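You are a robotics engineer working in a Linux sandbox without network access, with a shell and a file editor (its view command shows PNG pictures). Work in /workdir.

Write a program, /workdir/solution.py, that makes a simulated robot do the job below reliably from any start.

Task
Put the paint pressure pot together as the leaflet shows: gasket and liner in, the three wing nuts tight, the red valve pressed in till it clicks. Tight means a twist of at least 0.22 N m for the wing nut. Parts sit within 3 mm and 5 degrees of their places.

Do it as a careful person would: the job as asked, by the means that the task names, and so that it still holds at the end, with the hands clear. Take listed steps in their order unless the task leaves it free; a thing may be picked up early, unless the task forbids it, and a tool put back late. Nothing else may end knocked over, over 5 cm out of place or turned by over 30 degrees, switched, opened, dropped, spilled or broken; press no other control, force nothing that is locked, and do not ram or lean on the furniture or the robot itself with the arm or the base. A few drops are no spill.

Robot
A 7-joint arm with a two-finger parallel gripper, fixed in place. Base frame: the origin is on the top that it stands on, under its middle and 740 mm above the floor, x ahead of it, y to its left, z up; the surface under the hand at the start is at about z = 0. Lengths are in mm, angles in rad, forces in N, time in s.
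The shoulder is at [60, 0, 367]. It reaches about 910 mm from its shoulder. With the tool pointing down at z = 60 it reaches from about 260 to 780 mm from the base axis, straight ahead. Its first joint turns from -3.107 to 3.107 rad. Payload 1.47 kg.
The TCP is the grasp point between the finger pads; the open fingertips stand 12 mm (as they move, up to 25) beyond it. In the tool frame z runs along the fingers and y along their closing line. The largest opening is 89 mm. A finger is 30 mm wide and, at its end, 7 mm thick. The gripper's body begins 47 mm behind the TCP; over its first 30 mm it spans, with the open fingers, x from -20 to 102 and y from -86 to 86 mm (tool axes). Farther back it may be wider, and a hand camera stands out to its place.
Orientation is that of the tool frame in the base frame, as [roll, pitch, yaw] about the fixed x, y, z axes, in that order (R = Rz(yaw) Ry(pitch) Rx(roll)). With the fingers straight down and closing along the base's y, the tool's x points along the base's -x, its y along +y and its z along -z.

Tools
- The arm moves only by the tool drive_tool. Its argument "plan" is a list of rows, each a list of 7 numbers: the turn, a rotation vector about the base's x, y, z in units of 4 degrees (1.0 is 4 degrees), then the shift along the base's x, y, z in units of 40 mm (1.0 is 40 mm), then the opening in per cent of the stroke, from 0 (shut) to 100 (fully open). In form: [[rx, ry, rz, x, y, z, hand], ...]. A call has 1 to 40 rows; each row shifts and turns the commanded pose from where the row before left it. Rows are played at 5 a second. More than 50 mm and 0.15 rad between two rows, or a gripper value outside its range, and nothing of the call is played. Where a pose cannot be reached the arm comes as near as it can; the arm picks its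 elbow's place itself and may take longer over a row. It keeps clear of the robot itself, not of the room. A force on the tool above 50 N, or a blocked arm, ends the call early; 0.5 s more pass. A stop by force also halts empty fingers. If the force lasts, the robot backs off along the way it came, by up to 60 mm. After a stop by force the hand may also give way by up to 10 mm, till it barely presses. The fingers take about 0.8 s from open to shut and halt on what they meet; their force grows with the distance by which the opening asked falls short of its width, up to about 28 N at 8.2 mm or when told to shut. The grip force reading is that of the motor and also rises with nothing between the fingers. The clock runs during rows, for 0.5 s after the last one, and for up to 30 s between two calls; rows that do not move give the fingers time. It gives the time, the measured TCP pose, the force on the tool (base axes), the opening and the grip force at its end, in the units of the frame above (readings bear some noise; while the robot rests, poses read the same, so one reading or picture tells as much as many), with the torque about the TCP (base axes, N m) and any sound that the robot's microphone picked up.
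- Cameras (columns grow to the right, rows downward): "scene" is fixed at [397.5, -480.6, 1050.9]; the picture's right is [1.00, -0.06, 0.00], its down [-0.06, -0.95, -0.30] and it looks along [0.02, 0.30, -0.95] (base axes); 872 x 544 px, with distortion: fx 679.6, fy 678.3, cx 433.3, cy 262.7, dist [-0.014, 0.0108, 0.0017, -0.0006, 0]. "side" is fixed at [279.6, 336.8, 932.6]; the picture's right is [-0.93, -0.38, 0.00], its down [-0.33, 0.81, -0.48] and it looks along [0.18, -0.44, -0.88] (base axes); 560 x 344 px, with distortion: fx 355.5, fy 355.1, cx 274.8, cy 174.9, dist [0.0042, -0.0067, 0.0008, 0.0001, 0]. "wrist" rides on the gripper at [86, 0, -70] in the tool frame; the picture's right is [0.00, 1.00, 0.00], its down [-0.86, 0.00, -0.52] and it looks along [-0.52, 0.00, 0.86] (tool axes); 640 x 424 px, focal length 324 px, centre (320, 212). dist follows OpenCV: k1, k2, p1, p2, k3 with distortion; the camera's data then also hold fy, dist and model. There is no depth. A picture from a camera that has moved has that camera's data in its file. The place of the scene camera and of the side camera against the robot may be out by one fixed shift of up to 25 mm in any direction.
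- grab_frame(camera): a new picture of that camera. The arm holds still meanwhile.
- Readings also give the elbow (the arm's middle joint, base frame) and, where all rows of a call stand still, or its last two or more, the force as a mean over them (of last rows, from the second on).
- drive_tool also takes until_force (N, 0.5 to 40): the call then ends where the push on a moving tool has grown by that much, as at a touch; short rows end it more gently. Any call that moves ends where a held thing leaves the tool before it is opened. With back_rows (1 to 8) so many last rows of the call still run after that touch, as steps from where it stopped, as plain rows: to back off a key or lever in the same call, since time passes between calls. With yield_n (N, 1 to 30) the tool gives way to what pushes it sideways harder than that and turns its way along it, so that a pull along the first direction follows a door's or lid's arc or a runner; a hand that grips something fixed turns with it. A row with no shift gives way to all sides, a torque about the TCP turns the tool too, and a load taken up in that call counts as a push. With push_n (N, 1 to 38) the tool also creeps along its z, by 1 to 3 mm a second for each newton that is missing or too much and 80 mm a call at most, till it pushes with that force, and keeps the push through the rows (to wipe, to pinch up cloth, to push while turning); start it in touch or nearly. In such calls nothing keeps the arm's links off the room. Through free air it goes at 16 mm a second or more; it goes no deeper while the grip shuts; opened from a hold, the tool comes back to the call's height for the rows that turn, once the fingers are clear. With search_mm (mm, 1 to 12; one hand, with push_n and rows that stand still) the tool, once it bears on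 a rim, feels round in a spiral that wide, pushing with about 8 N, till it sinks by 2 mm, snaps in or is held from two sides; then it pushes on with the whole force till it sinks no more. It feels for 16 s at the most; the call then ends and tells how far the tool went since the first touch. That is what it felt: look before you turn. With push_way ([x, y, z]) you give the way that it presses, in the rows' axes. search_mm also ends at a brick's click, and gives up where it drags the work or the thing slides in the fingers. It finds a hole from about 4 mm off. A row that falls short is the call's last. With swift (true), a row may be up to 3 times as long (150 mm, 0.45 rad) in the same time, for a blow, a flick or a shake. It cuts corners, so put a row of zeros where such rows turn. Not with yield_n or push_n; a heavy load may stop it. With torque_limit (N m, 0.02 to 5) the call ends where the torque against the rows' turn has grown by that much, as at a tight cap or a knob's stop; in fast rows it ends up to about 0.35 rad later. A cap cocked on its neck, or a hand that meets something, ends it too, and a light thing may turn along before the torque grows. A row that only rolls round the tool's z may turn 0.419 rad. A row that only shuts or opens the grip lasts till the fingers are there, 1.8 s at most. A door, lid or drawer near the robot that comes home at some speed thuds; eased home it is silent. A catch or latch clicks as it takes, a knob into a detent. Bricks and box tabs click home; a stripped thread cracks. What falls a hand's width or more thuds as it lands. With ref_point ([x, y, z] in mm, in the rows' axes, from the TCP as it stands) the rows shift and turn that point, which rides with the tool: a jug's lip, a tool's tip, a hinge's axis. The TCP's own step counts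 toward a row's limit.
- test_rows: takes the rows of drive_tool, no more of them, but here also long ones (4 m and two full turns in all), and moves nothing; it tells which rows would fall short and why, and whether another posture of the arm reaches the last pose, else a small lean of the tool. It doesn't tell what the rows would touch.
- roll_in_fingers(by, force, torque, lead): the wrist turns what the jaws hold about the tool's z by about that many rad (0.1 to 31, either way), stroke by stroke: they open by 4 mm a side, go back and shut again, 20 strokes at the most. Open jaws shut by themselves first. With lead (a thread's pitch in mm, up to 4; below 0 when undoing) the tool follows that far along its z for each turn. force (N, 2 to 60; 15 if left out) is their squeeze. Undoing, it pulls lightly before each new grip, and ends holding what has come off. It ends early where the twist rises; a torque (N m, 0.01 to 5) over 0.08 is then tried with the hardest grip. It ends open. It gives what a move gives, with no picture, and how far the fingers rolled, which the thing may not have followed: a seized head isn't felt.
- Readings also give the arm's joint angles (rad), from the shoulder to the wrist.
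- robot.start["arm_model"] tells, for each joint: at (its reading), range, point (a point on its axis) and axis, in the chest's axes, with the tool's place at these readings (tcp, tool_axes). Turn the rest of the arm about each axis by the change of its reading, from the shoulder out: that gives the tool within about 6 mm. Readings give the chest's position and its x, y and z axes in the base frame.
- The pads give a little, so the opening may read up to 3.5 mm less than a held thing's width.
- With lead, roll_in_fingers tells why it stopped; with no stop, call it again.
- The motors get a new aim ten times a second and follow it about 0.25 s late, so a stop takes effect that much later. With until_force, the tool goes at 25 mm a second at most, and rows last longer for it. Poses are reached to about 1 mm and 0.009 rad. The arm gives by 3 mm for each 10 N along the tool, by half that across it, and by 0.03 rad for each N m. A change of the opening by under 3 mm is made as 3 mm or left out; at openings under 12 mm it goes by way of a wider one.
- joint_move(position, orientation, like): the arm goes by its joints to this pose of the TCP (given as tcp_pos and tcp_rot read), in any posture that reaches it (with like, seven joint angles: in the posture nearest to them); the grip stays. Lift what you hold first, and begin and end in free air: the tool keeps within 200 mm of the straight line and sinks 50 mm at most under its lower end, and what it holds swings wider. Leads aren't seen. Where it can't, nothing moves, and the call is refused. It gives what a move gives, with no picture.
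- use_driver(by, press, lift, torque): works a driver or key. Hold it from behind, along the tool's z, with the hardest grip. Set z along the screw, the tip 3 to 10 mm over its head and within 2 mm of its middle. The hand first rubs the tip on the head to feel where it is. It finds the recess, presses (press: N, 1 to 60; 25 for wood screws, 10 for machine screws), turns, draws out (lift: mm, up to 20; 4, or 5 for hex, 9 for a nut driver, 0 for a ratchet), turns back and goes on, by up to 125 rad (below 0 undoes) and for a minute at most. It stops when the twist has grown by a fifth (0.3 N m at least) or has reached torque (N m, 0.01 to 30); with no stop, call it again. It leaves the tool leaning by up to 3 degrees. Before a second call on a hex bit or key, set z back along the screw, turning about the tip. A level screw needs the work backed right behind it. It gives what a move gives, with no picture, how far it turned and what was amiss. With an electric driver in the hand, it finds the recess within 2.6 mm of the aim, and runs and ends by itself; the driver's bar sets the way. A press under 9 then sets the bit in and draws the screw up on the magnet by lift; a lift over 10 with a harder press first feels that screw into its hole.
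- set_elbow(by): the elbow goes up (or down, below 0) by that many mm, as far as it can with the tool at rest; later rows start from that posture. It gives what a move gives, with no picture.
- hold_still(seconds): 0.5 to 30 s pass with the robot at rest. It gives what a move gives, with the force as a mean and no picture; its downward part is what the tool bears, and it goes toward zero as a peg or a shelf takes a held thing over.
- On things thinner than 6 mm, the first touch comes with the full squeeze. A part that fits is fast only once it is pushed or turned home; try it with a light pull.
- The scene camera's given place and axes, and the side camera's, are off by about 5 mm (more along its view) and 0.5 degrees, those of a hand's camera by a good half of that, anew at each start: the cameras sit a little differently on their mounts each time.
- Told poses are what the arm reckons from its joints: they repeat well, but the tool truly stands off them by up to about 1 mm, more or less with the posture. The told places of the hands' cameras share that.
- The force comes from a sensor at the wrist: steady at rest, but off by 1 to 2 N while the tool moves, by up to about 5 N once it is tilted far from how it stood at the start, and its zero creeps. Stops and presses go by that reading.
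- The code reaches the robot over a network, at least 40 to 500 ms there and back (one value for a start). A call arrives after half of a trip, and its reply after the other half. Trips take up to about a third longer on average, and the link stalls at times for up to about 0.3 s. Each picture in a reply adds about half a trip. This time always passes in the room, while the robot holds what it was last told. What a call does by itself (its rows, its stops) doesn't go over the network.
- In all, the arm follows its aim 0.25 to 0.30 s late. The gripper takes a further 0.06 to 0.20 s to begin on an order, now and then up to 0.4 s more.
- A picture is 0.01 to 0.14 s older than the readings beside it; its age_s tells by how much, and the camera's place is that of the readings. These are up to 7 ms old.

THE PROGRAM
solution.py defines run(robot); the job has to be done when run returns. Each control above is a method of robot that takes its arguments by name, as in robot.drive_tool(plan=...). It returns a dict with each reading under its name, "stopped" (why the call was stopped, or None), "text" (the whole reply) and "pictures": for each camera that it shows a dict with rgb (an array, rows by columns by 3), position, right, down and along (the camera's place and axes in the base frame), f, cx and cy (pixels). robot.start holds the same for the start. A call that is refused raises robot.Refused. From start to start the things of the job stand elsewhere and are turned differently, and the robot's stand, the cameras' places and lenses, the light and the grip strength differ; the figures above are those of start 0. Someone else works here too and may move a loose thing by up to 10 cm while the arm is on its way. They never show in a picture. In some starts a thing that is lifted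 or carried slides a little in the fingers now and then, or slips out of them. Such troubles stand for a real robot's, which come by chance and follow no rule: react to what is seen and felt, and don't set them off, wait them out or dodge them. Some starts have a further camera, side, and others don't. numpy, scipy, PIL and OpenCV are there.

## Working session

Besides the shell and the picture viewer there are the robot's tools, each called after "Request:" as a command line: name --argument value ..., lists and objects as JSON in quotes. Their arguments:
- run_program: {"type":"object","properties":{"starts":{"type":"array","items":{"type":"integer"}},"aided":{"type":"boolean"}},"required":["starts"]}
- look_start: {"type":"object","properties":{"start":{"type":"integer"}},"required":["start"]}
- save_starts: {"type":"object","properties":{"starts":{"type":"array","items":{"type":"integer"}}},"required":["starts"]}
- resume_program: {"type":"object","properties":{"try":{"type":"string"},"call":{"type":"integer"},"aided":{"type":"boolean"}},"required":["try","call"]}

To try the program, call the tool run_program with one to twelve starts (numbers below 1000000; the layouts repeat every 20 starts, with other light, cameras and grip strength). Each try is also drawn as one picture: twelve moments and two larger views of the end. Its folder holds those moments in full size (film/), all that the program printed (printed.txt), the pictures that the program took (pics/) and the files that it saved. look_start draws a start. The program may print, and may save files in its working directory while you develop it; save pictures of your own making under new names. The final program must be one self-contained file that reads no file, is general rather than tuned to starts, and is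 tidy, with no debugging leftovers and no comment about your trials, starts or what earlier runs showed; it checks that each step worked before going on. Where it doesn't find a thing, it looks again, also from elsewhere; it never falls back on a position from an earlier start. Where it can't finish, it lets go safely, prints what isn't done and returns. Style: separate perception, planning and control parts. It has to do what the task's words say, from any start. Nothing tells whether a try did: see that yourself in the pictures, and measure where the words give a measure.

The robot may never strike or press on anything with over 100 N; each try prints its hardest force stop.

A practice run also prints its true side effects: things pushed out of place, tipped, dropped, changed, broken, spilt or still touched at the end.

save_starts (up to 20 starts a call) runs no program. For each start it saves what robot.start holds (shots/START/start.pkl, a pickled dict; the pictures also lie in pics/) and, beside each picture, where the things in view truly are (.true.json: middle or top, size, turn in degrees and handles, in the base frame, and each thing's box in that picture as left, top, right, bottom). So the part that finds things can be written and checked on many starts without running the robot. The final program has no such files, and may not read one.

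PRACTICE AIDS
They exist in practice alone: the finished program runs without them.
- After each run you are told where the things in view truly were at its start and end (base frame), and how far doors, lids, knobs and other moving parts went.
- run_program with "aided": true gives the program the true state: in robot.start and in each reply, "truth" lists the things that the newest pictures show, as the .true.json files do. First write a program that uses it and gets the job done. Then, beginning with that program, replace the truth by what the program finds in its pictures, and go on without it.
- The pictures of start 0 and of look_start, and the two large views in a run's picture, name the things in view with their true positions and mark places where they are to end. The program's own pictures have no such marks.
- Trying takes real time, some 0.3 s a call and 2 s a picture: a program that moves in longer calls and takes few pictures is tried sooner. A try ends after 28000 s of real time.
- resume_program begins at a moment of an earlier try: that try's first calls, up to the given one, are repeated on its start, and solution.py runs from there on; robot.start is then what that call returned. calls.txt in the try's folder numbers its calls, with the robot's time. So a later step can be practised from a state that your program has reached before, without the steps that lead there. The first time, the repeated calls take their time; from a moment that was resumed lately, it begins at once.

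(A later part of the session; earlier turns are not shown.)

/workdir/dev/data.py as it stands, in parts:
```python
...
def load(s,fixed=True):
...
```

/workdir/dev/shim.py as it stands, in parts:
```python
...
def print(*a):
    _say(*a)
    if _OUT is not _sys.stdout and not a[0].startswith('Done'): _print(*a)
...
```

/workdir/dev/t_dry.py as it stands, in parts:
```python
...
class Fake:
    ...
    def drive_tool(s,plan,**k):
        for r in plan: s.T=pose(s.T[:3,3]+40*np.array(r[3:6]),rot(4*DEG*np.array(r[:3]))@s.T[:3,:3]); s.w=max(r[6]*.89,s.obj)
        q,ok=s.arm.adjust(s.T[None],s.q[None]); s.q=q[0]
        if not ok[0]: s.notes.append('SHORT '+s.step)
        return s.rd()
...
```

```bash
cd /workdir && cat src/30_plan.py
```

```text
# ======================================================================================
# Planning
# ======================================================================================

DOWN = np.diag([-1.0, 1.0, -1.0])
STAND_OFF, TRAVEL_HEIGHT, UNSEEN_HEIGHT, STEEPEST = 45.0, 150.0, 280.0, 92 * DEG
PUSH_LENGTH, WORTH_TRYING = 60.0, 0.1
HEADROOM, OPEN_ABOVE = 700.0, 370.0  # shelves may hang this low, except within that radius of the shoulder
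MAST, MAST_RADIUS = (-108, 165), 32.0
TIDY_POSTURES = np.array([[-2, -1, -1.2, 0.1, -2.87, -1.3, -2.87], [2, 1.9, 1.2, 3.1, 2.87, 2.9, 2.87]])
RISES, SLANTS = (0, 40, 90, 150, 220), (EZ, EZ + EX, EZ - EX, EZ + EY, EZ - EY)  # x is toward the robot
LONGEST_LEG = np.array([1.0, 1.5, 1.5, 1.5, 2, 2, 7])


def either_way(sizes):
    return sorted({sign * size for size in sizes for sign in (1, -1)})


def lean_of(tools):
    return np.pi - tilt(tools)


def leaning(leans, spacing, roll_step):
    """Rotations of the tool that lean it by these degrees to all sides, each with all rolls."""
    return np.array([rot(heading(2 * np.pi * share) * lean * DEG) @ rot(EZ * roll * DEG) @ DOWN
                     for lean in leans for share in fractions(lean, spacing) for roll in range(0, 360, roll_step)])


def backed(tools, distance):
    return tools @ pose(np.multiply.outer(distance, -EZ))


def awkwardness(joints):
    """A cost for postures with the elbow out or folded up, the wrist flipped or straight, or the hand rolled far."""
    _, _, swivel, fold, turn, bend, roll = joints.T
    return (0.05 * swivel ** 2 + 0.01 * turn ** 4 + 0.002 * roll ** 4 + np.interp(fold, (2.95, 3.1), (0, 0.6))
            + np.interp(bend, (-1, -0.3, 0, 0.3), (0.3, 0.1, 0.4, 0)))


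@dataclass(frozen=True)
class Handle:
    """A feature of a part on which the fingers can close."""
    width: float
    points: tuple  # points of the part that may come between the pads, the best first
    depths: tuple  # how far the fingertips reach past the places that they press, the best first
    leans: range  # degrees by which the fingers may lean about their closing line
    asides: tuple = (0,)  # how far the point may lie from the middle of the pads, either way
    bearings: tuple = ()  # degrees of the closing line about the axis; any, if none are given
    axis: tuple = (0, 0, 1)
    tips: tuple = (0, 0, 0)  # from the point to either of two tips, if it is those that the pads press
    ring: float = 0.0  # the radius of a ring that is taken by its wall
    squeeze: float = 0.0  # the opening to ask for while holding
    cost: float = 0.0

    def grasps(self, up):
        """Tool poses in the part's frame, and their costs; `up` is the vertical in that frame."""
        bearings = np.array(self.bearings or np.arctan2(up[1], up[0]) / DEG + np.arange(0, 360, 15)) * DEG
        rotations = np.array([rot(np.multiply(self.axis, bearing)) @ rot(EY * lean * DEG) @ DOWN
                              for bearing in bearings for lean in either_way(self.leans)])
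        across, _, along = np.abs(self.tips @ rotations).T
        frames, costs = [], []
        for (i, point), (j, depth), aside, wall in itertools.product(
                enumerate(self.points), enumerate(self.depths), either_way(self.asides), either_way([self.ring])):
            tools = backed(pose(point - rotations @ (aside, wall, 0), rotations), fingertip(self.width) - depth - along)
            on_pads = across + abs(aside) < FINGER_WIDTH / 2 - 2
            frames.append(tools[on_pads])
            costs.append(self.cost + 0.3 * i + 0.4 * j + 0.02 * abs(aside) + 0.06 * np.hypot(across, along)[on_pads])
        return np.vstack(frames), np.concatenate(costs)

    def fits(self, opening):
        """Whether fingers that have halted at this opening may be holding the handle."""
        return max(self.width - 4.5, self.width / 3) < opening < self.width + 4

    @property
    def wide(self):
        return self.width + 18

    @property
    def loose(self):
        return self.width + 9


@dataclass(frozen=True)
class Part:
    """How a part is taken and where it goes; heights are counted from its seat."""
    model: Model
    handles: tuple
    seat: float  # the height of its seat in the pot's frame
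    stages: tuple  # the heights at which it is lined up on its way in
    drop: float  # from this height it may be left to sink home
    keyed: float = 0.0  # the period of the turns at which it fits; any turn, if 0
    rests: tuple = (0,)  # degrees of tilt at which it can be set down on the mat
    play: float = 3.5  # how far aside of its seat it may seem to be when it sits at the right height

    def sits(self, thing, seat):
        offset = thing.middle - apply(seat, self.model.middle)
        return (norm(offset[:2]) < self.play and abs(offset[2]) < 2.5
                and gap(aligned(seat, thing.pose, self.keyed), thing.pose)[1] * self.model.radius < 3)


GASKET_PART = Part(GASKET, seat=92, stages=(60, 22), drop=13, play=2.2, handles=(
    Handle(17.5, ((0, 0, 2.2),), (7, 4, 2, 1), range(0, 31, 10), (0, 11), ring=39.3),))
LINER_PART = Part(LINER, seat=18, stages=(135, 90), drop=16, rests=(0, 90), handles=(
    Handle(58, ((0, 0, 83), (0, 0, 50), (0, 0, 12)), (10, 5), range(0, 166, 15), squeeze=51),))
LID_PART = Part(LID, seat=97, stages=(120, 48), drop=2, keyed=LID.period, rests=(56.5,), handles=(
    Handle(26, ((0, 0, 41),), (14, 9, 5), range(0, 91, 10), (0, 6)),
    Handle(7, ((0, 0, -25), (0, 0, -40)), (12, 7), range(60, 151, 10), cost=1.5),
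    Handle(21, tuple(apply(stud, (0, 0, 11)) for stud in STUDS), (9, 5), range(0, 181, 20), cost=2)))
NUT_HUB = Handle(18, ((0, 0, 7),), (4.5, 2, 0, -2), range(0, 61, 10), (0, 8), (0, 180, -15, 15, 165, 195))
NUT_TIPS = Handle(36.6, ((0, 0, 15.5),), (7.5, 5.5, 4, 3, 2, 1.2), range(0, 131, 10), (0, 4, 6.5, 9, 11, 13),
                  tuple(either_way(range(68, 113, 11))), tips=(18.2, 0, 0), cost=1)
NUT_PART = Part(NUT, seat=126.5, stages=(24,), drop=3, rests=(0, 25), handles=(
    NUT_HUB,
    Handle(3.5, ((0, 0, 18), (14, 0, 17), (-14, 0, 17)), (4, 2.5), range(0, 61, 10), (0, 8), (0, 180), cost=1.4),
    NUT_TIPS,
    Handle(21.8, ((0, 0, 10.9),), (7.5, 4), range(0, 181, 15), (0, 9), (90, 270), axis=(1, 0, 0), cost=4)))
VALVE_PART = Part(VALVE, seat=137, stages=(25,), drop=3, rests=(88,), handles=(
    Handle(19.6, ((0, 0, 30), (0, 0, 17)), (9, 6, 3), range(0, 151, 10), (0, 8)),
    Handle(39.8, ((0, 0, 19.9),), (7, 4), range(0, 181, 15), (0, 9), (90, 270), axis=(1, 0, 0), cost=4)))


class Arm:
    """The arm's kinematics, for many postures at once."""

    def __init__(self, start):
        model, chest = start["arm_model"], pose(start["chest position"], np.transpose(start["chest axes"]))
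        self.at = np.array(model["at"])
        self.range = np.clip(np.transpose(model["range"]) + [[0.08], [-0.08]], *TIDY_POSTURES)
        self.points, self.axes = apply(chest, model["point"]), unit(model["axis"]) @ chest[:3, :3].T
        self.tool = chest @ pose(model["tcp"], np.transpose(model["tool_axes"]))
        self.shoulder, elbow, wrist = self.points[[1, 3, 5]]
        self.stretch = 0.975 * (norm(elbow - self.shoulder) + norm(wrist - elbow))

    def forward(self, joints):
        """The tool's poses, and a point on each joint's axis and its direction."""
        frames, points, axes = pose(), [], []
        for point, axis, angles in zip(self.points, self.axes, (joints - self.at).T):
            rotations = Rotation.from_rotvec(np.outer(angles, axis)).as_matrix()
            frames = frames @ pose(point - rotations @ point, rotations)
            points.append(frames[:, :3] @ np.r_[point, 1])
            axes.append(frames[:, :3, :3] @ axis)
        return frames @ self.tool, np.stack(points, 1), np.stack(axes, 1)

    def solve(self, tools):
        """Joint angles for tool poses, with the elbow up and the wrist bent the handier way, and which are reached."""
        joints, costs = np.zeros((len(tools), 7)), np.full(len(tools), np.inf)
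        for bend in (1.0, -0.7):
            live = np.flatnonzero(costs > 0.2)
            if len(live):
                found, reached = self.adjust(tools[live], self._guess(tools[live], bend))
                better = reached & (awkwardness(found) < costs[live])
                joints[live[better]], costs[live[better]] = found[better], awkwardness(found[better])
        return joints, costs < np.inf

    def _guess(self, tools, bend):
        x, y, _ = (backed(tools, 200)[:, :3, 3] - self.shoulder).T
        joints = np.tile([0, 0.2, 0, 1.8, 0, bend, 0], (len(tools), 1))
        joints[:, 0] = np.arctan2(y, x)
        twist = self.forward(joints)[0][:, :3, :3].swapaxes(1, 2) @ tools[:, :3, :3]
        joints[:, 6] = np.arctan2(twist[:, 1, 0] - twist[:, 0, 1], twist[:, 0, 0] + twist[:, 1, 1])
        joints[:, 4] = np.copysign(0.3, joints[:, 6])
        return joints

    def adjust(self, tools, joints):
        """Joint angles for tool poses, near the given ones, and whether each pose is reached."""
        pull = np.array([0, 0, 8e-4, 0, 1e-4, 0, 0])
        for turn in range(24):
            reached, points, axes = self.forward(joints)
            turns = rotvec(tools[:, :3, :3] @ reached[:, :3, :3].swapaxes(1, 2))
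            error = np.c_[(tools - reached)[:, :3, 3] / 300, turns]
            jacobian = np.concatenate([np.cross(axes, reached[:, None, :3, 3] - points) / 300, axes], 2)
            excess = joints - np.clip(joints, *self.range)
            damping = np.eye(7) * (pull + 1e-3 + 0.1 * (excess != 0))[:, None]
            slope = jacobian @ error[..., None] - (turn < 20) * (pull * joints + 0.1 * excess)[..., None]
            step = np.linalg.solve(jacobian @ jacobian.swapaxes(1, 2) + damping, slope)[..., 0]
            joints = joints + step / np.maximum(1, np.abs(step).max(1, keepdims=True) / 0.4)
        bent = norm(points[:, 5] - self.shoulder) < self.stretch
        return joints, (norm(error) < 0.003) & (norm(excess) < 0.05) & bent

    def balls(self, joints, load):
        """Balls that stand for the forearm, the wrist, and a load given in the tool frame."""
        tools, points, _ = self.forward(joints)
        elbow, wrist, flange = points[:, 3], points[:, 5], tools[:, :3] @ (0, 0, -235, 1)
        centres = np.stack([elbow, (elbow + wrist) / 2, (elbow + 3 * wrist) / 4, wrist, flange], 1)
        return np.concatenate([centres, apply(tools, load[:, :3])], 1), np.r_[75, 75, 70, 70, 55, load[:, 3]]


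@dataclass
class Transfer:
    """A way to take a part (the tool's pose in its frame, and the shift that lifts it clear) and where to put it."""
    handle: Handle
    grasp: np.ndarray
    lift: np.ndarray
    goal: np.ndarray
    cost: float


class Planner:
    """Chooses viewpoints, grasps and routes that keep clear of the bench and of the given things."""

    def __init__(self, arm, mat, things, shunned=()):
        self.arm, self.mat, self.things, self.shunned = arm, mat, things, shunned
        self.planes = np.array([[0, 0, 1, -UNSEEN_HEIGHT if mat is None else 1]])
        if mat is not None:
            swept = [arm.shoulder + (610 if a <= 90 else 450) * heading(a * DEG) for a in range(-90, 270, 30)]
            outline = cv2.approxPolyDP(cv2.convexHull(np.vstack([mat, swept])[:, :2].astype(np.int32)), 15, True)
            self.planes = np.vstack([self.planes, -np.insert(ConvexHull(outline[:, 0]).equations, 2, 0, axis=1)])

    def _rooms(self, centres, radii):
        """The clearance of each ball, from one obstacle after another."""
        for plane in self.planes:
            yield centres @ plane[:3] + plane[3] - radii
        yield norm(centres[..., :2] - MAST) - MAST_RADIUS - radii
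        if self.mat is not None:
            out = norm(centres[..., :2] - self.arm.shoulder[:2])
            yield np.maximum(HEADROOM - centres[..., 2], OPEN_ABOVE - out) - radii
        for thing in self.things:
            near = norm(centres - thing.middle) < thing.model.radius + radii + 32
            if near.any():
                room = np.full(near.shape, np.inf)
                room[near] = thing.distance(centres[near])
                yield room - radii

    def _room(self, centres, radii):
        return functools.reduce(np.minimum, self._rooms(centres, radii))

    def _ascent(self, tool, joints, lift, slant):
        """Postures that raise a tool by so much, drawing it in or out where it would else leave the arm's reach."""
        inward, postures = unit((self.arm.shoulder - tool[:3, 3]) * [1, 1, 0]), [joints]
        ways = (slant + np.outer((0, 0.2, -0.3, 0.5, 1), EX)) @ [inward, np.cross(EZ, inward), EZ]
        for height in np.linspace(0, lift, int(np.ceil((lift - 15) / 130)) + 1)[1:]:
            raised, reached = self.arm.adjust(shifted(tool, height * ways), np.tile(postures[-1], (len(ways), 1)))
            postures += list(raised[reached][:1])
        return postures

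    def _crossing(self, first, last, depth=3):
        """Postures to pass between two others, where the tool would else swing far up, down or out."""
        joints = np.array([first, last, (first + last) / 2])
        tools = self.arm.forward(joints)[0]
        places = tools[:, :3, 3] - self.arm.shoulder
        out, up = (0.5, 0.5, -1) @ np.c_[norm(places[:, :2]), places[:, 2]]
        if depth and np.hypot(out, up) > 50:
            tool = shifted(tools[2:], out * unit(places[2] * [1, 1, 0]) + up * EZ)
            (middle,), (reached,) = self.arm.adjust(tool, joints[2:])
            if reached:
                return [*self._crossing(first, middle, depth - 1), middle, *self._crossing(middle, last, depth - 1)]
        return []

    def route(self, joints, target, load, least_rise):
        """Legs that lead to the target, high enough to keep the load clear: tool poses, and the last one's joints."""
        ends = np.array([self.arm.forward(joints[None])[0][0], target])
        last, reached = self.arm.solve(ends[1:])
        lowest = (apply(ends, load[:, :3])[..., 2] - load[:, 3]).min(1)
        base = max(lowest.min(), TRAVEL_HEIGHT if norm((ends[0] - ends[1])[:2, 3]) > 90 else 0) + least_rise
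        options, pairs = [(0, [])], sorted(itertools.product(SLANTS, repeat=2), key=np.count_nonzero)
        for slants, rise in itertools.product(pairs, RISES) if reached[0] else ():
            up, down = map(self._ascent, ends, (joints, last[0]), np.maximum(0, base + rise - lowest), slants)
            legs = self._divided([*up, *self._crossing(up[-1], down[-1]), *down[::-1]], LONGEST_LEG)
            legs = self._divided(np.vstack([joints, *legs]), 0.03)
            tools = [self.arm.forward(leg)[0] for leg in legs]
            tools[-1][-1] = target
            options.append((self._leeway(np.vstack([joints, *legs]), load), [*zip(tools, (leg[-1] for leg in legs))]))
            if max(leeway for leeway, _ in options) > min(0.1, 0.6 / len(options)):
                break
        return max(options, key=lambda option: option[0])[1]

    @staticmethod
    def _divided(corners, step):
        return [np.linspace(a, b, int(np.max(np.abs(b - a) / step)) + 2)[1:] for a, b in zip(corners, corners[1:])]

    def _leeway(self, path, load):
        """How much room a path gains, for each mm from its ends, where it passes closest to something."""
        places = self.arm.forward(path)[0][:, :3, 3]
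        gone = norm(places - places[[0, -1], None]) + 0.1
        rooms = (np.minimum(room.min(1), 20) for room in self._rooms(*self.arm.balls(path, load)))
        return min(((room - np.minimum(room[[0, -1], None] - 1, 5)) / gone).max(0)[room < 20].min(initial=1)
                   for room in rooms)

    def _free(self, tools, load):
        """Joint angles for tool poses, and whether each is reached with room to spare."""
        joints, free = self.arm.solve(tools)
        rough = np.vstack([load[::3], load[load[:, 3] > 10]])
        free[free] = self._room(*self.arm.balls(joints[free], rough)).min(1, initial=np.inf) > 20
        return joints, free

    def overview(self, radius, height, bearings):
        """Tool poses from which the camera looks down on the bench, along an arc round the robot."""
        for bearing in np.array(bearings) * DEG:
            rotation = rot(EZ * (bearing + np.pi / 2)) @ rot(EY * 25 * DEG) @ DOWN
            eyes = grid(radius - np.r_[0, 80, 160], [height]) @ [heading(bearing), EZ]
            tools = pose(self.arm.shoulder * [1, 1, 0] + eyes - rotation @ CAMERA[:3, 3], rotation)
            yield from tools[self._free(tools, hand_balls(STROKE))[1]][:1]

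    @staticmethod
    def _aim(load):
        """A line of sight, in the tool frame, that passes the fingers and their load widely."""
        aims = unit([(0, -0.1, 1), (-0.6, -0.3, 1), (0.6, -0.3, 1)]) @ CAMERA[:3, :3].T
        widths = angle_between(aims[:, None], load[:, :3] - CAMERA[:3, 3]).min(1)
        return aims[np.minimum(widths, 15 * DEG).argmax()]

    def viewpoints(self, thing, eyes, joints, load):
        """Tool poses that give the camera a close, clear sight of a thing, each well apart from the eyes before it."""
        rotations = np.tile(leaning((0, 15, 30, 45), 3, 24), (2, 1, 1))
        sights, distance = rotations @ self._aim(load), 160 + 0.9 * thing.model.radius
        farther = np.repeat([0, 90], len(sights) // 2)
        tools = pose(thing.middle - (distance + farther)[:, None] * sights - rotations @ CAMERA[:3, 3], rotations)
        postures, free = self._free(tools, load)
        rays = thing.middle - sights[:, None] * np.arange(thing.model.radius + 10, distance, 10)[:, None]
        costs = np.where(free, 2 * lean_of(tools) ** 2 + 2 * (sights[:, 2] + 0.8) ** 2 + farther / 120
                         + 3 * awkwardness(postures) + 2 * (self._room(rays, 10).min(1) < 0), np.inf)
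        used = [thing.middle - eye for eye in eyes]
        while costs.min() < np.inf:
            likeness = sum(np.clip(1 - angle_between(sights, sight) / (50 * DEG), 0, 1) for sight in used)
            best = np.argmin(costs + 3 * likeness + 0.05 * norm(postures - joints))
            yield tools[best]
            used, joints, costs[best] = [*used, sights[best]], postures[best], np.inf

    def _rate(self, tools, openings, shift, part=None):
        """A cost for working at each tool pose and leaving it by the shift; inf where that is not possible."""
        costs = np.zeros(len(tools))
        for tool in self.shunned:
            costs += 0.6 * np.all(norm((tools - tool)[:, :3].swapaxes(1, 2)) < (0.4, 0.4, 0.1, 15), 1)
        for opening, back in (*((opening, 0) for opening in openings), (max(openings), 20), (max(openings), STAND_OFF)):
            live, balls = np.flatnonzero(costs < np.inf), hand_balls(opening)
            centres = apply(backed(tools[live], back), balls[:, :3])
            room = self._room(centres, balls[:, 3])
            costs[live] += np.where(room.min(1) > 0, 0.002 * np.exp(-np.abs(room) / 4).sum(1), np.inf)
            if part and len(live):
                room = part.distance(centres.reshape(-1, 3)).reshape(room.shape) - balls[:, 3]
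                costs[live[room.min(1) < (0 if opening == max(openings) else -2.4)]] = np.inf
                costs[live] += 0.4 * np.clip(3 - room.min(1), 0, 3) * (opening == max(openings))
        for share in (0.15, 0.4, 1):
            live, balls = np.flatnonzero(costs < np.inf), hand_balls(min(openings))
            room = self._room(apply(shifted(tools[live], share * shift), balls[:, :3]), balls[:, 3])
            costs[live[room.min(1) < 0]] = np.inf
        live, joints = np.flatnonzero(costs < np.inf), None
        for poses in (tools, backed(tools, STAND_OFF), shifted(tools, shift)) if len(live) else ():
            joints, reached = self.arm.solve(poses[live]) if joints is None else self.arm.adjust(poses[live], joints)
            clear = self._room(*self.arm.balls(joints, np.zeros((0, 4)))).min(1) > 5
            costs[live] += np.where(reached & clear, awkwardness(joints), np.inf)
        return costs

    def _lift(self, thing):
        """The shift that takes a part clear of everything: straight up, unless something hangs over it."""
        ways = [EZ, *(unit(EZ + slope * heading(angle * DEG)) for slope in (0.6, 2) for angle in range(0, 360, 30))]
        lengths, options = np.arange(0, 170, 6), []
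        for way in ways:
            room = self._room(thing.hull + lengths[:, None, None] * way, 0).min(1)
            free = max(7, np.argmax(room > 30))
            options.append((min(0, room[:free].min() - min(room[0], 0) + 1.5), lengths[free] * way))
            if not options[-1][0]:
                break
        return max(options, key=lambda option: option[0])[1]

    def _transfers(self, handle, thing, lift, goals, drop, entry, bound):
        """Ever better ways to take a thing by a handle to one of the goal poses, all costing less than the bound."""
        grasps, costs = handle.grasps(thing.pose[2, :3])
        take_leans = lean_of(thing.pose @ grasps)
        ups, kinds = np.unique(goals[:, 2].round(4), axis=0, return_inverse=True)
        ups, kinds = np.einsum("ni,gij->ngj", ups, backed(grasps, -fingertip(handle.width))), kinds.ravel()
        above_mat = ups[..., 3] + drop > np.abs(ups[..., :2]) @ (FINGER_WIDTH / 2 - 0.5, handle.loose / 2)
        put_leans = np.where(above_mat, np.arccos(np.clip(-ups[..., 2], -1, 1)), np.pi)
        put_costs = put_leans ** 2 + np.clip(1 + 2 * ups[..., :3] @ CAMERA[:3, 2], 0, 2)  # the camera is to look down
        costs = costs + take_leans ** 2 + put_costs.min(0)
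        order = np.argsort(costs)
        order, trials = order[np.maximum(take_leans, put_leans.min(0))[order] < STEEPEST], 150
        for batch in np.split(order, range(200, len(order), 200)):
            if not trials or costs[batch].min(initial=np.inf) + WORTH_TRYING >= bound:
                return
            rated = costs[batch] + self._rate(thing.pose @ grasps[batch], (handle.wide, handle.width), lift, thing)
            for cost, i in sorted(zip(rated, batch))[:min(trials, 40)]:
                if cost + WORTH_TRYING >= bound:
                    break
                ends, trials = np.argsort(put_costs[kinds, i], kind="stable")[:48], trials - 1
                totals = cost + put_costs[kinds[ends], i] - put_costs[:, i].min() + self._rate(
                    shifted(goals[ends], EZ * drop) @ grasps[i], (handle.loose, handle.width), EZ * entry)
                if totals.min() < bound:
                    bound = totals.min()
                    yield Transfer(handle, grasps[i], lift, goals[ends[totals.argmin()]], bound)

    def transfer(self, part, thing, goals, drop, entry):
        """The best way to take a thing to one of the goal poses, from `entry` above it to within `drop`; or None."""
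        lift, best, bound = self._lift(thing), None, np.inf
        for handle in part.handles:
            for best in self._transfers(handle, thing, lift, goals, drop, entry, bound) if handle.cost < bound else ():
                bound = best.cost
        return best

    def to_seat(self, part, thing, seat):
        turns = np.arange(0, 2 * np.pi - 0.1, part.keyed or 15 * DEG)
        return self.transfer(part, thing, np.array([seat @ spin(turn) for turn in turns]), part.drop, part.stages[0])

    def _spots(self):
        """Three places on bare mat that are well clear of everything and in easy reach."""
        bare = cKDTree(self.mat).query_ball_point(self.mat, 85, return_length=True) * MAT_CELL ** 2 / (np.pi * 85 ** 2)
        room = np.min([thing.distance(self.mat + 60 * EZ) for thing in self.things], 0)
        merit = 600 * bare + np.minimum(room, 170) - 0.4 * np.abs(norm((self.mat - self.arm.shoulder)[:, :2]) - 470)
        merit -= 0.1 * min(norm(self.mat - thing.middle) for thing in self.things if thing.model is POT)
        spots = []
        for _ in range(3):
            spots.append(self.mat[merit.argmax()])
            merit = merit - 100 * (norm(self.mat - spots[-1]) < 70)
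        return spots

    def _rests(self, part, thing):
        """Sets of poses at which a part can be left on the mat: the most upright first, at last tilted as it is."""
        spots, rolls = self._spots(), np.arange(0, 2 * np.pi - 0.1, part.model.period or 15 * DEG)
        ways = [[rot(EX * lean * DEG) @ rot(EZ * roll) for roll in (rolls if lean else [0])] for lean in part.rests]
        for rotations in (*ways, [thing.pose[:3, :3]]):
            lying = [part.model.resting(rotation) for rotation in rotations]
            yield np.vstack([pose(spot) @ spin(turn * DEG) @ lying for spot in spots for turn in range(0, 360, 30)])

    def to_mat(self, part, thing):
        """A way to move a part to where it can be taken afresh; or None."""
        transfers = (self.transfer(part, thing, goals, 1, STAND_OFF) for goals in self._rests(part, thing))
        return next(filter(None, transfers), None)

    def rest_for(self, part, thing, handle, held):
        """A pose on the mat at which a part that is held like this can be let go."""
        for goals in self._rests(part, thing):
            goals = goals[np.argsort(lean_of(goals @ inverse(held)), kind="stable")[:150]]
            tools = shifted(goals, 5 * EZ) @ inverse(held)
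            costs = lean_of(tools) ** 2 + self._rate(tools, (handle.loose, handle.width), EZ * STAND_OFF)
            if costs.min() < np.inf:
                return goals[costs.argmin()]
        return pose(self._spots()[0]) @ part.model.resting(DOWN @ held[:3, :3])

    def push(self, thing):
        """A tool pose with the shut fingers beside a part, and the shift that slides it into the open; or None."""
        rotations, low, options = leaning(range(0, 61, 15), 3, 20), thing.hull[:, 2].min(), []
        core = thing.hull[thing.hull[:, 2] > low + 3]
        for way in map(heading, np.arange(0, 360, 20) * DEG):
            rooms = self._room(core + np.arange(0, PUSH_LENGTH, 5)[:, None, None] * way, 0).min(1)
            if rooms.min() > min(rooms[0], 0) - 1.5:
                behind = 3 - ((core - thing.middle) @ way).min() + np.abs(way @ rotations) @ (FINGER_WIDTH / 2, 9, 12)
                heights = low + 3 + np.abs(rotations[:, 2]) @ (FINGER_WIDTH / 2, 7.5, 0)
                tips = thing.middle * [1, 1, 0] - np.outer(behind, way) + np.outer(heights, EZ)
                tools = backed(pose(tips, rotations), fingertip(0))[heights < low + 11]
                room = min(other.distance(thing.middle[None] + PUSH_LENGTH * way + 20 * EZ)[0] for other in self.things)
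                costs = (self._rate(tools, (0,), PUSH_LENGTH * way, thing) + lean_of(tools) ** 2
                         + np.abs(tools[:, :3, 0] @ way) - min(room, 70) / 20)
                options.append((costs.min(), tools[costs.argmin()], PUSH_LENGTH * way))
        cost, *push = min(options, key=lambda option: option[0], default=[np.inf])
        return push if cost < np.inf else None

    def _handiest(self, tools, roll):
        joints, reached = self.arm.solve(tools)
        return tools[np.argmin(np.abs(joints[:, 6] - roll) + 9 * ~reached)]

    def over_nut(self, nut):
        """The upright tool pose that has the pads at a nut's hub."""
        upright = aligned(pose(nut.middle - NUT.middle), nut.pose, 0)
        grasp = pose(EZ * (fingertip(18) + 3.5), DOWN)
        return self._handiest(np.array([upright @ spin(turn) @ grasp for turn in (0, np.pi)]), -0.5)

    def on_valve(self, valve):
        """The upright tool pose that has the shut fingertips on the valve's cap."""
        top = apply(valve.pose, EZ * VALVE.high[2]) + EZ * fingertip(0)
        return self._handiest(pose(top, leaning([0], 1, 15)), 0)
```

```bash
cd /workdir && cat dev/calls.py; ls; ls -d */028* | head -20; tail -30 $(ls -d */028_start106)/trace.txt | cut -c1-220; python dev/calls.py 028_start106 430 460
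```

```text
import pickle,sys,numpy as np
np.set_printoptions(suppress=True,precision=2,linewidth=200)
s,log=pickle.load(open(f'/workdir/runs/{sys.argv[1]}/log.pkl','rb'))
for a,b in zip(sys.argv[2::2],sys.argv[3::2]):
  for i in range(int(a)-1,int(b)):
    n,k,o=log[i]
    if isinstance(o,str): print(i+1,n,{a:np.round(b,2) for a,b in k.items()},o); continue
    if n=='grab_frame': print(i+1,'pic',[(u['name'][-9:],*u['centre'][:2],u['yaw']) for u in o.get('truth') or [] if u['name'][-9:] in('lid board','ssure pot','t leaflet')]); continue
    print(i+1,n[:5],len(k.get('plan',[])) or np.round(k.get('position',[])),o['time_s'],o['tcp_pos'],np.array(o['joint angles']),o['gripper_width'],o['ft_force'],o['moment'][2],(o['stopped'] or '')[:30])
__pycache__
dev
pics
runs
shots
solution.py
src
start0
tmp
runs/028_start100
runs/028_start101
runs/028_start102
runs/028_start103
runs/028_start104
runs/028_start106
runs/028_start107
runs/028_start108
runs/028_start112
runs/028_start115
runs/028_start116
runs/028_start119
[341 757s c206 w2161] place_pot True 2v pot [ 426.4 -162.6    0. ] T0.0 Y85 s0.82 | err [ 1.4 -0.6  0. ] T0 Y-34.0
[341 757s c256 w2214] place 2v wing nut [ 458.8 -114.3  119. ] T0.0 Y99 s0.61 | err [ 1.8 -0.3 -0.4] T0 Y99.0
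[345 796s c260 w2255] place_pot True 4v pot [ 426.4 -162.7    0. ] T0.0 Y86 s0.82 | err [ 1.4 -0.7  0. ] T0 Y-34.0
[345 796s c359 w2356] place 4v wing nut [ 458.7 -114.4  119. ] T0.0 Y99 s0.60 | err [ 1.7 -0.4 -0.4] T0 Y99.0
[364 859s c359 w2502] tighten (-2.00:0.00) 0.26!-0.16 0.27:0.23 0.32:0.18 0.34:0.18 0.38:0.28 0.41:0.20 0.45:0.28 0.48:0.26 0.52:0.30 0.55:0.30 0.59:0.32 0.61:0.34 0.65:0.35
[369 865s c360 w2512] place_pot True 2v pot [ 426.2 -162.5    0. ] T0.0 Y86 s0.82 | err [ 1.2 -0.5  0. ] T0 Y-34.0
[369 865s c361 w2513] place 2v wing nut [ 368.2 -157.6  118.5] T0.0 Y111 s0.68 | err [1.2 0.4 0.1] T0 Y-69.0
[377 882s c361 w2552] tighten (0.73:0.00) 1.12!-0.12 1.14:0.50
[382 889s c364 w2565] place_pot True 2v pot [ 425.7 -162.8    0. ] T0.0 Y85 s0.82 | err [ 0.7 -0.8  0. ] T0 Y-34.0
[382 889s c365 w2566] place 2v wing nut [ 450.8 -214.7  118.9] T0.0 Y131 s0.68 | err [ 0.8 -0.7  0.5] T0 Y131.0
[397 912s c365 w2631] tighten (0.34:-0.02) 0.75!-0.17 0.77:0.22 0.81:0.28 0.83:0.28 0.87:0.25 0.90:0.28 0.94:0.25 0.96:0.30 1.00:0.39
[402 919s c368 w2644] place_pot True 2v pot [ 426.5 -162.6    0. ] T0.0 Y85 s0.82 | err [ 1.5 -0.5  0. ] T0 Y-34.0
[402 919s c369 w2645] place 2v wing nut [ 458.9 -114.3  118.8] T0.0 Y147 s0.67 | err [ 1.9 -0.3  0.4] T0 Y-33.0
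[412 939s c369 w2688] tighten (0.28:0.00) 0.67!-0.20 0.69:0.29 0.72:0.33 0.75:0.42
[412 939s c369 w2688] Done: the wing nuts.
[420 953s c371 w2709] place 2v valve [ 770.9 -347.7    0.8] T0.0 Y23 s0.74 | err [ 1.9 -0.7  0.8] T0 Y-45.0
[420 953s c375 w2713] to_seat w20 cost 0.67 lean 30/30 tipz 22.2 lift [ 0.  0. 42.] goal [ 426.5 -162.5  137. ]
[428 973s c375 w2738] take w 20.0 f 27.9
[432 979s c376 w2752] place_pot True 1v pot [ 425.9 -163.3    0. ] T0.0 Y85 s0.82 | err [ 0.9 -1.3  0. ] T0 Y-35.0
[433 979s c376 w2754] see_in_hand d [-0.  -0.1 -0.2] r [-0.1 -0.3  0.1] w20.0 valve [ 426.5 -162.3  162.3] T0.4 Y-35 s0.65 | err [ 1.5 -1.4  1.3] T1 Y-103.0
[433 979s c376 w2754] place_pot True 1v pot [ 426.  -163.4    0. ] T0.0 Y85 s0.82 | err [ 1.  -1.4  0. ] T0 Y-35.0
[435 983s c376 w2761] move False left [-0.  -0.3 11.9] F [1.2, 0.2, 0.0]
[437 987s c376 w2776] move False left [-0.4 -0.9  8.1] F [1.2, -1.7, -0.7]
[444 997s c378 w2791] place_pot True 2v pot [ 426.3 -162.7    0. ] T0.0 Y85 s0.82 | err [ 1.3 -0.7  0. ] T0 Y-35.0
[444 997s c378 w2791] place 2v valve [ 426.  -163.4  136.7] T0.0 Y-49 s0.77 | err [ 1.  -0.4 -0.3] T0 Y-111.0
[448 1006s c378 w2808] move False left [ 1.4 -0.7 23.1] F [0.3, -0.1, 1.3]
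[451 1012s c378 w2824] move False left [-0.1 -0.4 23.1] F [0.3, 0.1, 1.4]
[452 1013s c378 w2826] move True left [-1.9  1.   0. ] F [0.2, 0.0, 0.4]
[452 1013s c378 w2826] Stopped, as the valve does not click. Not done: the valve.
[455 1018s c378 w2830] end
430 joint [ 620. -262.  232.] 976.4 [620.1, -262.1, 231.5] [-0.42  0.4   0.01  1.93 -0.36  0.48  0.54] 20.0 [0.7, 0.2, -0.1] -0.03 
431 joint [ 423. -155.  207.] 978.6 [422.8, -155.5, 206.9] [-0.38 -0.17  0.03  2.71 -1.05  0.4   1.71] 20.0 [0.9, -0.1, -0.1] -0.05 
432 pic [('ssure pot', 425.0, -162.0, -35.0), ('lid board', 644.0, -306.0, -51.0), ('t leaflet', 701.0, 97.0, -46.0)]
433 pic [('ssure pot', 425.0, -162.0, -35.0), ('lid board', 644.0, -306.0, -51.0), ('t leaflet', 701.0, 97.0, -46.0)]
434 drive 1 980.8 [422.1, -156.8, 206.4] [-0.39 -0.17  0.04  2.71 -1.07  0.4   1.73] 20.0 [0.8, -0.1, 0.1] -0.06 
435 drive 10 983.0 [422.2, -156.5, 190.5] [-0.41 -0.11  0.04  2.7  -1.18  0.37  1.83] 20.0 [1.2, 0.2, 0.0] -0.1 stopped in row 8: the force on
436 drive 13 986.3 [422.0, -157.2, 186.9] [-0.41 -0.1   0.04  2.69 -1.19  0.37  1.83] 20.0 [0.2, -2.6, -0.9] -0.13 
437 drive 4 987.4 [421.8, -157.1, 186.7] [-0.41 -0.1   0.04  2.7  -1.2   0.37  1.84] 20.0 [1.2, -1.7, -0.7] -0.1 stopped in row 2: the force on
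438 drive 1 988.5 [422.6, -155.7, 186.7] [-0.4  -0.1   0.05  2.69 -1.19  0.38  1.84] 28.4 [0.7, 0.4, 0.3] -0.07 
439 drive 3 989.9 [413.5, -134.3, 225.4] [-0.32 -0.28  0.06  2.76 -0.92  0.48  1.64] 28.4 [0.9, 0.2, 0.4] -0.08 
440 joint [ 425. -154.  249.] 992.4 [425.1, -154.1, 248.5] [-0.38 -0.14 -0.02  2.43 -0.    0.84  1.07] 28.4 [0.1, 0.0, 0.1] -0.01 
441 drive 1 993.9 [425.0, -154.3, 248.4] [-0.38 -0.14 -0.02  2.44 -0.01  0.84  1.07] 88.8 [0.1, 0.0, 0.1] -0.01 
442 pic [('ssure pot', 425.0, -162.0, -35.0), ('lid board', 644.0, -306.0, -51.0), ('t leaflet', 701.0, 97.0, -46.0)]
443 joint [ 419. -145.  247.] 996.9 [418.5, -144.7, 246.4] [-0.28 -0.2   0.01  2.53 -0.36  0.77 -0.65] 88.8 [0.9, 0.2, 0.6] -0.04 
444 pic [('ssure pot', 425.0, -162.0, -35.0), ('lid board', 644.0, -306.0, -51.0), ('t leaflet', 701.0, 97.0, -46.0)]
445 drive 1 999.7 [418.4, -144.6, 246.3] [-0.28 -0.2   0.01  2.53 -0.36  0.77 -0.65] 0.0 [0.7, 0.4, 0.6] -0.04 
446 joint [ 426. -163.  226.] 1001.4 [425.8, -163.4, 225.3] [-0.37 -0.08 -0.05  2.44 -0.    0.78  0.1 ] 0.0 [-0.4, -0.2, -0.3] -0.03 
447 drive 2 1002.6 [425.7, -163.7, 204.8] [-0.37 -0.03 -0.05  2.46  0.    0.71  0.1 ] 0.0 [0.1, 0.2, 0.4] -0.01 
448 drive 18 1006.0 [427.4, -164.1, 202.1] [-0.37 -0.02 -0.05  2.46  0.    0.7   0.1 ] 0.0 [0.3, -0.1, 1.3] -0.01 stopped in row 13: the force o
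449 drive 2 1007.0 [424.4, -163.1, 225.5] [-0.37 -0.08 -0.05  2.45 -0.01  0.77  0.1 ] 0.0 [0.0, 0.5, -0.2] -0.02 
450 drive 2 1008.1 [424.1, -163.0, 204.4] [-0.37 -0.04 -0.05  2.47 -0.    0.71  0.1 ] 0.0 [0.2, 0.2, 0.1] 0.0 
451 drive 18 1011.9 [425.9, -163.8, 202.1] [-0.36 -0.02 -0.06  2.47  0.    0.7   0.1 ] 0.0 [0.3, 0.1, 1.4] -0.01 stopped in row 16: the force o
452 drive 2 1012.9 [424.1, -162.4, 226.0] [-0.36 -0.08 -0.06  2.45 -0.01  0.78  0.11] 0.0 [0.2, 0.0, 0.4] 0.0 
453 drive 1 1014.2 [424.4, -162.6, 226.0] [-0.36 -0.08 -0.06  2.45 -0.01  0.77  0.11] 9.9 [0.1, 0.3, 0.0] 0.0 
454 drive 3 1015.5 [423.0, -161.2, 270.7] [-0.36 -0.17 -0.05  2.4  -0.01  0.91  0.12] 9.9 [0.3, 0.5, -0.1] -0.01 
455 joint [ 498. -114.  330.] 1018.5 [498.2, -113.5, 329.8] [-0.25  0.03  0.2   2.02 -0.45  1.26  2.05] 9.9 [0.7, 0.3, -0.1] -0.05 Traceback (most recent call last):
  File "/workdir/dev/calls.py", line 6, in <module>
    n,k,o=log[i]
          ~~~^^^
IndexError: list index out of range
```

```bash
cd /workdir && cat > dev/presses.py <<'EOF'
import pickle,sys,glob,numpy as np
for f in sorted(glob.glob('/workdir/runs/0[2-9]*/log.pkl')):
    if f.split('/')[-2][:3] < sys.argv[1]: continue
    s,log=pickle.load(open(f,'rb'))
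    for i,(n,k,o) in enumerate(log):
        if n=='drive_tool' and (k.get('until_force',0)>20 or k.get('push_n',0)>10) and not isinstance(o,str):
            p=log[i-1][2]
            print(f.split('/')[-2],i+1,p['tcp_pos'],np.round(np.subtract(o['tcp_pos'],p['tcp_pos']),1),o['tcp_pos'][2],o['ft_force'],o.get('heard'),'|',o['stopped'])
EOF
python dev/presses.py 026 | cut -c1-330; python - <<'EOF'
import pickle
s,log=pickle.load(open('/workdir/runs/028_start106/log.pkl','rb'))
print(log[447][2]['text'][:1500]); print(log[450][2]['text'][:1500])
EOF
grep -n "VALVE" src/10_shapes.py; sed -n '/^VALVE/,/^$/p' src/10_shapes.py; sed -n '/^LID = /,/^[A-Z]/p' src/10_shapes.py
```

```text
027_start63 482 [440.1, -25.6, 204.1] [ 1.2 -0.2 -4.1] 200.0 [0.2, 0.6, -0.2] snap | stopped in row 13: the force on the tool changed by as much as was asked; the commanded pose now lies on the row's line, as far along as the tool got
027_start67 527 [469.0, 135.5, 205.3] [ 0.3  0.1 -5.1] 200.2 [-0.1, 0.4, 0.3] snap | stopped in row 15: the force on the tool changed by as much as was asked; the commanded pose now lies on the row's line, as far along as the tool got
027_start77 427 [438.8, -121.1, 205.2] [ 1.1 -0.1 -5.1] 200.1 [-0.2, -0.2, 0.7] snap | stopped in row 14: the force on the tool changed by as much as was asked; the commanded pose now lies on the row's line, as far along as the tool got
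027_start81 600 [393.3, -89.6, 205.0] [ 0.3 -0.2 -4.7] 200.3 [-0.3, 0.4, 0.1] snap | stopped in row 13: the force on the tool changed by as much as was asked; the commanded pose now lies on the row's line, as far along as the tool got
028_start100 492 [472.0, -152.0, 204.9] [ 1.2 -0.5 -4.5] 200.4 [2.1, 0.7, -0.2] snap | stopped in row 13: the force on the tool changed by as much as was asked; the commanded pose now lies on the row's line, as far along as the tool got
028_start101 437 [393.6, -88.8, 205.3] [ 0.8 -0.4 -4.6] 200.7 [0.2, -0.5, 1.5] snap | stopped in row 12: the force on the tool changed by as much as was asked; the commanded pose now lies on the row's line, as far along as the tool got
028_start102 440 [450.5, 331.7, 205.6] [ 0.2  0.1 -5.3] 200.3 [0.5, -0.2, 0.3] snap | stopped in row 16: the force on the tool changed by as much as was asked; the commanded pose now lies on the row's line, as far along as the tool got
028_start103 434 [439.9, -25.6, 205.6] [ 0.9 -0.2 -5.3] 200.3 [0.2, 0.1, -0.3] snap | stopped in row 13: the force on the tool changed by as much as was asked; the commanded pose now lies on the row's line, as far along as the tool got
028_start104 428 [490.4, 99.7, 205.4] [ 0.9  0.  -5.1] 200.3 [0.4, -0.5, 1.1] snap | stopped in row 13: the force on the tool changed by as much as was asked; the commanded pose now lies on the row's line, as far along as the tool got
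028_start106 448 [425.7, -163.7, 204.8] [ 1.7 -0.4 -2.7] 202.1 [0.3, -0.1, 1.3] None | stopped in row 13: the force on the tool changed by as much as was asked; the commanded pose now lies on the row's line, as far along as the tool got
028_start106 451 [424.1, -163.0, 204.4] [ 1.8 -0.8 -2.3] 202.1 [0.3, 0.1, 1.4] None | stopped in row 16: the force on the tool changed by as much as was asked; the commanded pose now lies on the row's line, as far along as the tool got
028_start107 468 [466.7, 134.0, 206.5] [ 0.2  0.  -6. ] 200.5 [-0.3, -1.0, 1.5] snap | stopped in row 15: the force on the tool changed by as much as was asked; the commanded pose now lies on the row's line, as far along as the tool got
028_start108 576 [329.6, -12.8, 205.2] [ 1.1 -0.1 -4.5] 200.7 [0.3, 0.5, -0.2] snap | stopped in row 13: the force on the tool changed by as much as was asked; the commanded pose now lies on the row's line, as far along as the tool got
028_start112 487 [389.2, -52.7, 205.4] [ 1.1 -0.7 -5.3] 200.1 [0.4, 0.0, -0.2] snap | stopped in row 14: the force on the tool changed by as much as was asked; the commanded pose now lies on the row's line, as far along as the tool got
028_start115 496 [338.3, 66.1, 204.8] [ 1.6  0.5 -4.8] 200.0 [-0.4, 0.1, 0.9] snap | stopped in row 12: the force on the tool changed by as much as was asked; the commanded pose now lies on the row's line, as far along as the tool got
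028_start116 495 [386.7, -128.5, 205.3] [ 1.4 -0.3 -5. ] 200.3 [0.0, -0.8, 0.7] snap | stopped in row 13: the force on the tool changed by as much as was asked; the commanded pose now lies on the row's line, as far along as the tool got
028_start119 417 [261.6, -324.1, 205.2] [ 0.9 -1.9 -4.8] 200.4 [-0.9, 0.3, -0.6] snap | stopped in row 12: the force on the tool changed by as much as was asked; the commanded pose now lies on the row's line, as far along as the tool got
time_s: 1006.0
tcp_pos: [427.4, -164.1, 202.1]
tcp_rot: [-3.14, 0.001, -0.522]
ft_force: [0.3, -0.1, 1.3]
moment: [-0.04, 0.04, -0.01]
gripper_width: 0.0
grip_force: 22.4
joint angles: [-0.368, -0.019, -0.052, 2.461, 0.0, 0.702, 0.101]
elbow: [103.0, -19.0, 660.9]
joints allow a turn about the tool's z of: [2.967, -3.142]
chest position: [0.1, 0.0, 367.0]
chest axes: [[1.0, 0.0, 0.0], [0.0, 1.0, 0.0], [0.0, 0.0, 1.0]]
stopped in row 13: the force on the tool changed by as much as was asked; the commanded pose now lies on the row's line, as far along as the tool got
time_s: 1011.9
tcp_pos: [425.9, -163.8, 202.1]
tcp_rot: [-3.14, 0.001, -0.522]
ft_force: [0.3, 0.1, 1.4]
moment: [-0.05, 0.04, -0.01]
gripper_width: 0.0
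grip_force: 22.0
joint angles: [-0.365, -0.024, -0.056, 2.466, 0.0, 0.702, 0.101]
elbow: [100.9, -19.1, 661.0]
joints allow a turn about the tool's z of: [2.967, -3.142]
chest position: [0.1, 0.0, 367.0]
chest axes: [[1.0, 0.0, 0.0], [0.0, 1.0, 0.0], [0.0, 0.0, 1.0]]
stopped in row 16: the force on the tool changed by as much as was asked; the commanded pose now lies on the row's line, as far along as the tool got
251:VALVE = Model("valve", [
VALVE = Model("valve", [
    Lathe([(0, 23), (9.8, 23), (9.8, 37.5), (7.5, 39.8), (0, 39.8)], RED),
    Lathe([(0, 0), (3.46, 0), (3.46, 10.4), (8.9, 10.4), (8.9, 23), (0, 23)], BRASS)],
    0, 1.5, (15, 45, 70, 90, 110, 135, 160, 180))
LID_BOARD = Model("lid board", [
    block(-99.5, 99.5, 219, 0, 8, WOOD), block(-15, 15, 30, 8, 21, WOOD, pose((83, -5, 0))),
    tube(30.6, 42, -69.6, 0, GREY, LID_STAND)], 360, 5)
GASKET_BOARD = Model("gasket board", [
    block(-84.5, 84.5, 199, 0, 8, WOOD),
    *(block(x - 3.8, x + 3.8, 99.5, 8, 17, WOOD, pose((0, -45.7, 0))) for x in (-22, 22))], 360, 5)
LEAFLET = Model("leaflet", [Prism([(-97.2, 4.5), (70, 0), (54.8, 264.5)], 421, PRINT, spin(np.pi / 2))], 360, 12)
ROBOT_FOOT = Model("robot's foot", [
    block(-140, 130, 340, 55, 100, BLACK, pose((0, 40, 0))), tube(0, 130, 0, 55, GREY),
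    tube(0, 63, 100, 300, GREY, pose((60, 0, 0)))], 360, 10)
LID = Model("lid", [
    Lathe([(0, 18.8), (31.7, 18.8), (31.7, 0), (48, 0), (48, 5.9), (35, 5.9), (35, 18.9), (13, 23.5), (13, 38),
           (0, 38)], GREY),
    tube(5.5, 12.9, 38, 49.9, BRASS),
    tube(0, 3.45, -65, 18.8, GREY),
    *(block(33, 50, 11.7, 6, 16.6, GREY, spoke) for spoke in SPOKES),
    *(tube(4.4, 10.5, 0, LUG_HEIGHT, GREY, stud) for stud in STUDS)], 120, 3.5, range(15, 181, 15), shiny=True)
NUT = Model("wing nut", [tube(4, 9, 0, 12.8, GREY), Prism(WING, 3.5, GREY), Prism(WING, 3.5, GREY, spin(np.pi))],
```

```bash
cd /workdir && cp solution.py tmp/solution_028.py && cat > solution.py <<'EOF'
import numpy as np
def run(robot):
    def go(dz, **k):
        o = robot.drive_tool(plan=[[0,0,0,0,0,dz/40,0]], **k)
        print(o['tcp_pos'], o['tcp_rot'], o['ft_force'], o['moment'], o.get('heard'), o['stopped'])
        return o
    for _ in range(24):
        o = go(-1.0)
        if abs(o['ft_force'][2]) > 34 or o.get('heard'): break
    go(25)
EOF
```

```text
(no output)
```

Request:
resume_program --try "028_start106" --call 447 --aided true

```text
start 106: the program ran to its end; ended at 1018 s after 17 calls; force stops 0; side effects: none; picture: runs/029_start106/film.png
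truly, at the start (base frame, mm): blue pressure pot middle [424.0, -162.0, 68.0], turned -34.0 degrees; black gasket middle [223.0, 95.0, 20.0], turned -47.0 degrees; white liner cup middle [324.0, -41.0, 46.0], turned 120.0 degrees; pot lid middle [681.0, -276.0, 70.0], turned -51.0 degrees; red relief valve middle [769.0, -347.0, 20.0], turned -45.0 degrees; wing nut middle [606.0, -148.0, 12.0], turned 29.0 degrees; wing nut middle [591.0, -368.0, 20.0], turned 160.0 degrees; wing nut middle [628.0, -405.0, 20.0], turned 14.0 degrees; lid board middle [644.0, -306.0, 39.0], turned -51.0 degrees
truly, at the end (base frame, mm): blue pressure pot middle [425.0, -162.0, 68.0], turned -35.0 degrees; black gasket middle [424.0, -162.0, 94.0], turned 30.0 degrees; pot lid middle [430.0, -155.0, 89.0], turned -35.0 degrees; red relief valve middle [425.0, -163.0, 156.0], turned -111.0 degrees; wing nut middle [367.0, -158.0, 130.0], turned -69.0 degrees; wing nut middle [450.0, -214.0, 130.0], turned 114.0 degrees; wing nut middle [458.0, -114.0, 130.0], turned -37.0 degrees; lid board middle [644.0, -306.0, 39.0], turned -51.0 degrees; paint pot leaflet middle [701.0, 97.0, 133.0], turned -46.0 degrees; gasket board middle [256.0, 126.0, 9.0], turned -47.0 degrees
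[425.9, -163.4, 203.9] [-3.14, 0.002, -0.522] [0.0, 0.2, 0.3] [-0.07, 0.01, 0.0] None None
[425.9, -163.4, 202.4] [-3.14, 0.002, -0.522] [-0.1, 0.1, 0.6] [-0.05, 0.0, 0.0] None None
[426.2, -163.5, 201.9] [-3.14, 0.0, -0.522] [0.1, 0.1, 1.4] [-0.09, 0.01, -0.01] None None
[426.3, -163.5, 201.9] [-3.14, 0.0, -0.522] [-0.2, 0.2, 3.0] [-0.07, 0.01, 0.0] None None
[426.5, -163.8, 201.9] [-3.14, 0.002, -0.522] [-1.1, 0.6, 5.4] [-0.04, 0.07, -0.01] None None
[426.6, -163.9, 201.9] [-3.14, 0.004, -0.522] [-2.3, 1.2, 7.5] [-0.04, 0.11, -0.01] None None
[426.9, -164.0, 202.0] [-3.141, 0.004, -0.522] [-3.2, 1.5, 9.9] [-0.01, 0.16, 0.0] None None
[426.6, -163.9, 201.9] [-3.14, 0.002, -0.522] [-2.5, 1.2, 11.0] [0.01, 0.14, -0.01] None None
[427.2, -164.1, 202.2] [-3.141, 0.002, -0.522] [-3.1, 1.4, 12.3] [-0.01, 0.18, -0.01] None None
[427.0, -164.0, 202.1] [-3.14, 0.002, -0.522] [-3.8, 1.9, 15.0] [0.01, 0.23, -0.01] None None
[427.1, -164.1, 202.1] [-3.14, 0.002, -0.522] [-4.6, 2.2, 17.2] [0.02, 0.24, -0.01] None None
[427.5, -164.3, 202.1] [-3.14, 0.002, -0.522] [-5.0, 2.5, 19.0] [0.02, 0.28, -0.01] None None
[428.6, -164.8, 202.0] [-3.141, 0.0, -0.522] [-5.0, 2.3, 20.7] [0.03, 0.32, -0.01] None None
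[428.7, -164.9, 202.0] [-3.14, -0.002, -0.522] [-5.1, 2.3, 22.3] [0.05, 0.32, -0.02] None None
[428.7, -164.9, 202.0] [-3.14, 0.0, -0.522] [-5.9, 2.7, 24.3] [0.07, 0.37, -0.02] None None
[427.3, -164.3, 200.8] [-3.14, 0.004, -0.522] [-8.4, 3.9, 25.4] [0.14, 0.47, -0.02] snap None
[426.1, -163.1, 212.8] [-3.14, 0.002, -0.522] [-0.1, 0.1, 0.1] [-0.05, -0.01, -0.01] None None
```

```bash
cd /workdir && cat > solution.py <<'EOF'
import numpy as np
def run(robot):
    def go(d, **k):
        o = robot.drive_tool(plan=[[0,0,0,*(np.array(d)/40).tolist(),0]], **k)
        print(o['time_s'], o['tcp_pos'], o['tcp_rot'], o['ft_force'], o['moment'], o.get('heard'), o['stopped'])
        return o
    zero = np.array(robot.start['ft_force']); f = np.zeros(3)
    for _ in range(14):
        o = go([0.25*f[0], 0.25*f[1], -2.5]); f = np.array(o['ft_force']) - zero
        if f[2] > 38 or o.get('heard'): break
    go([0,0,45])
EOF
```

```text
(no output)
```

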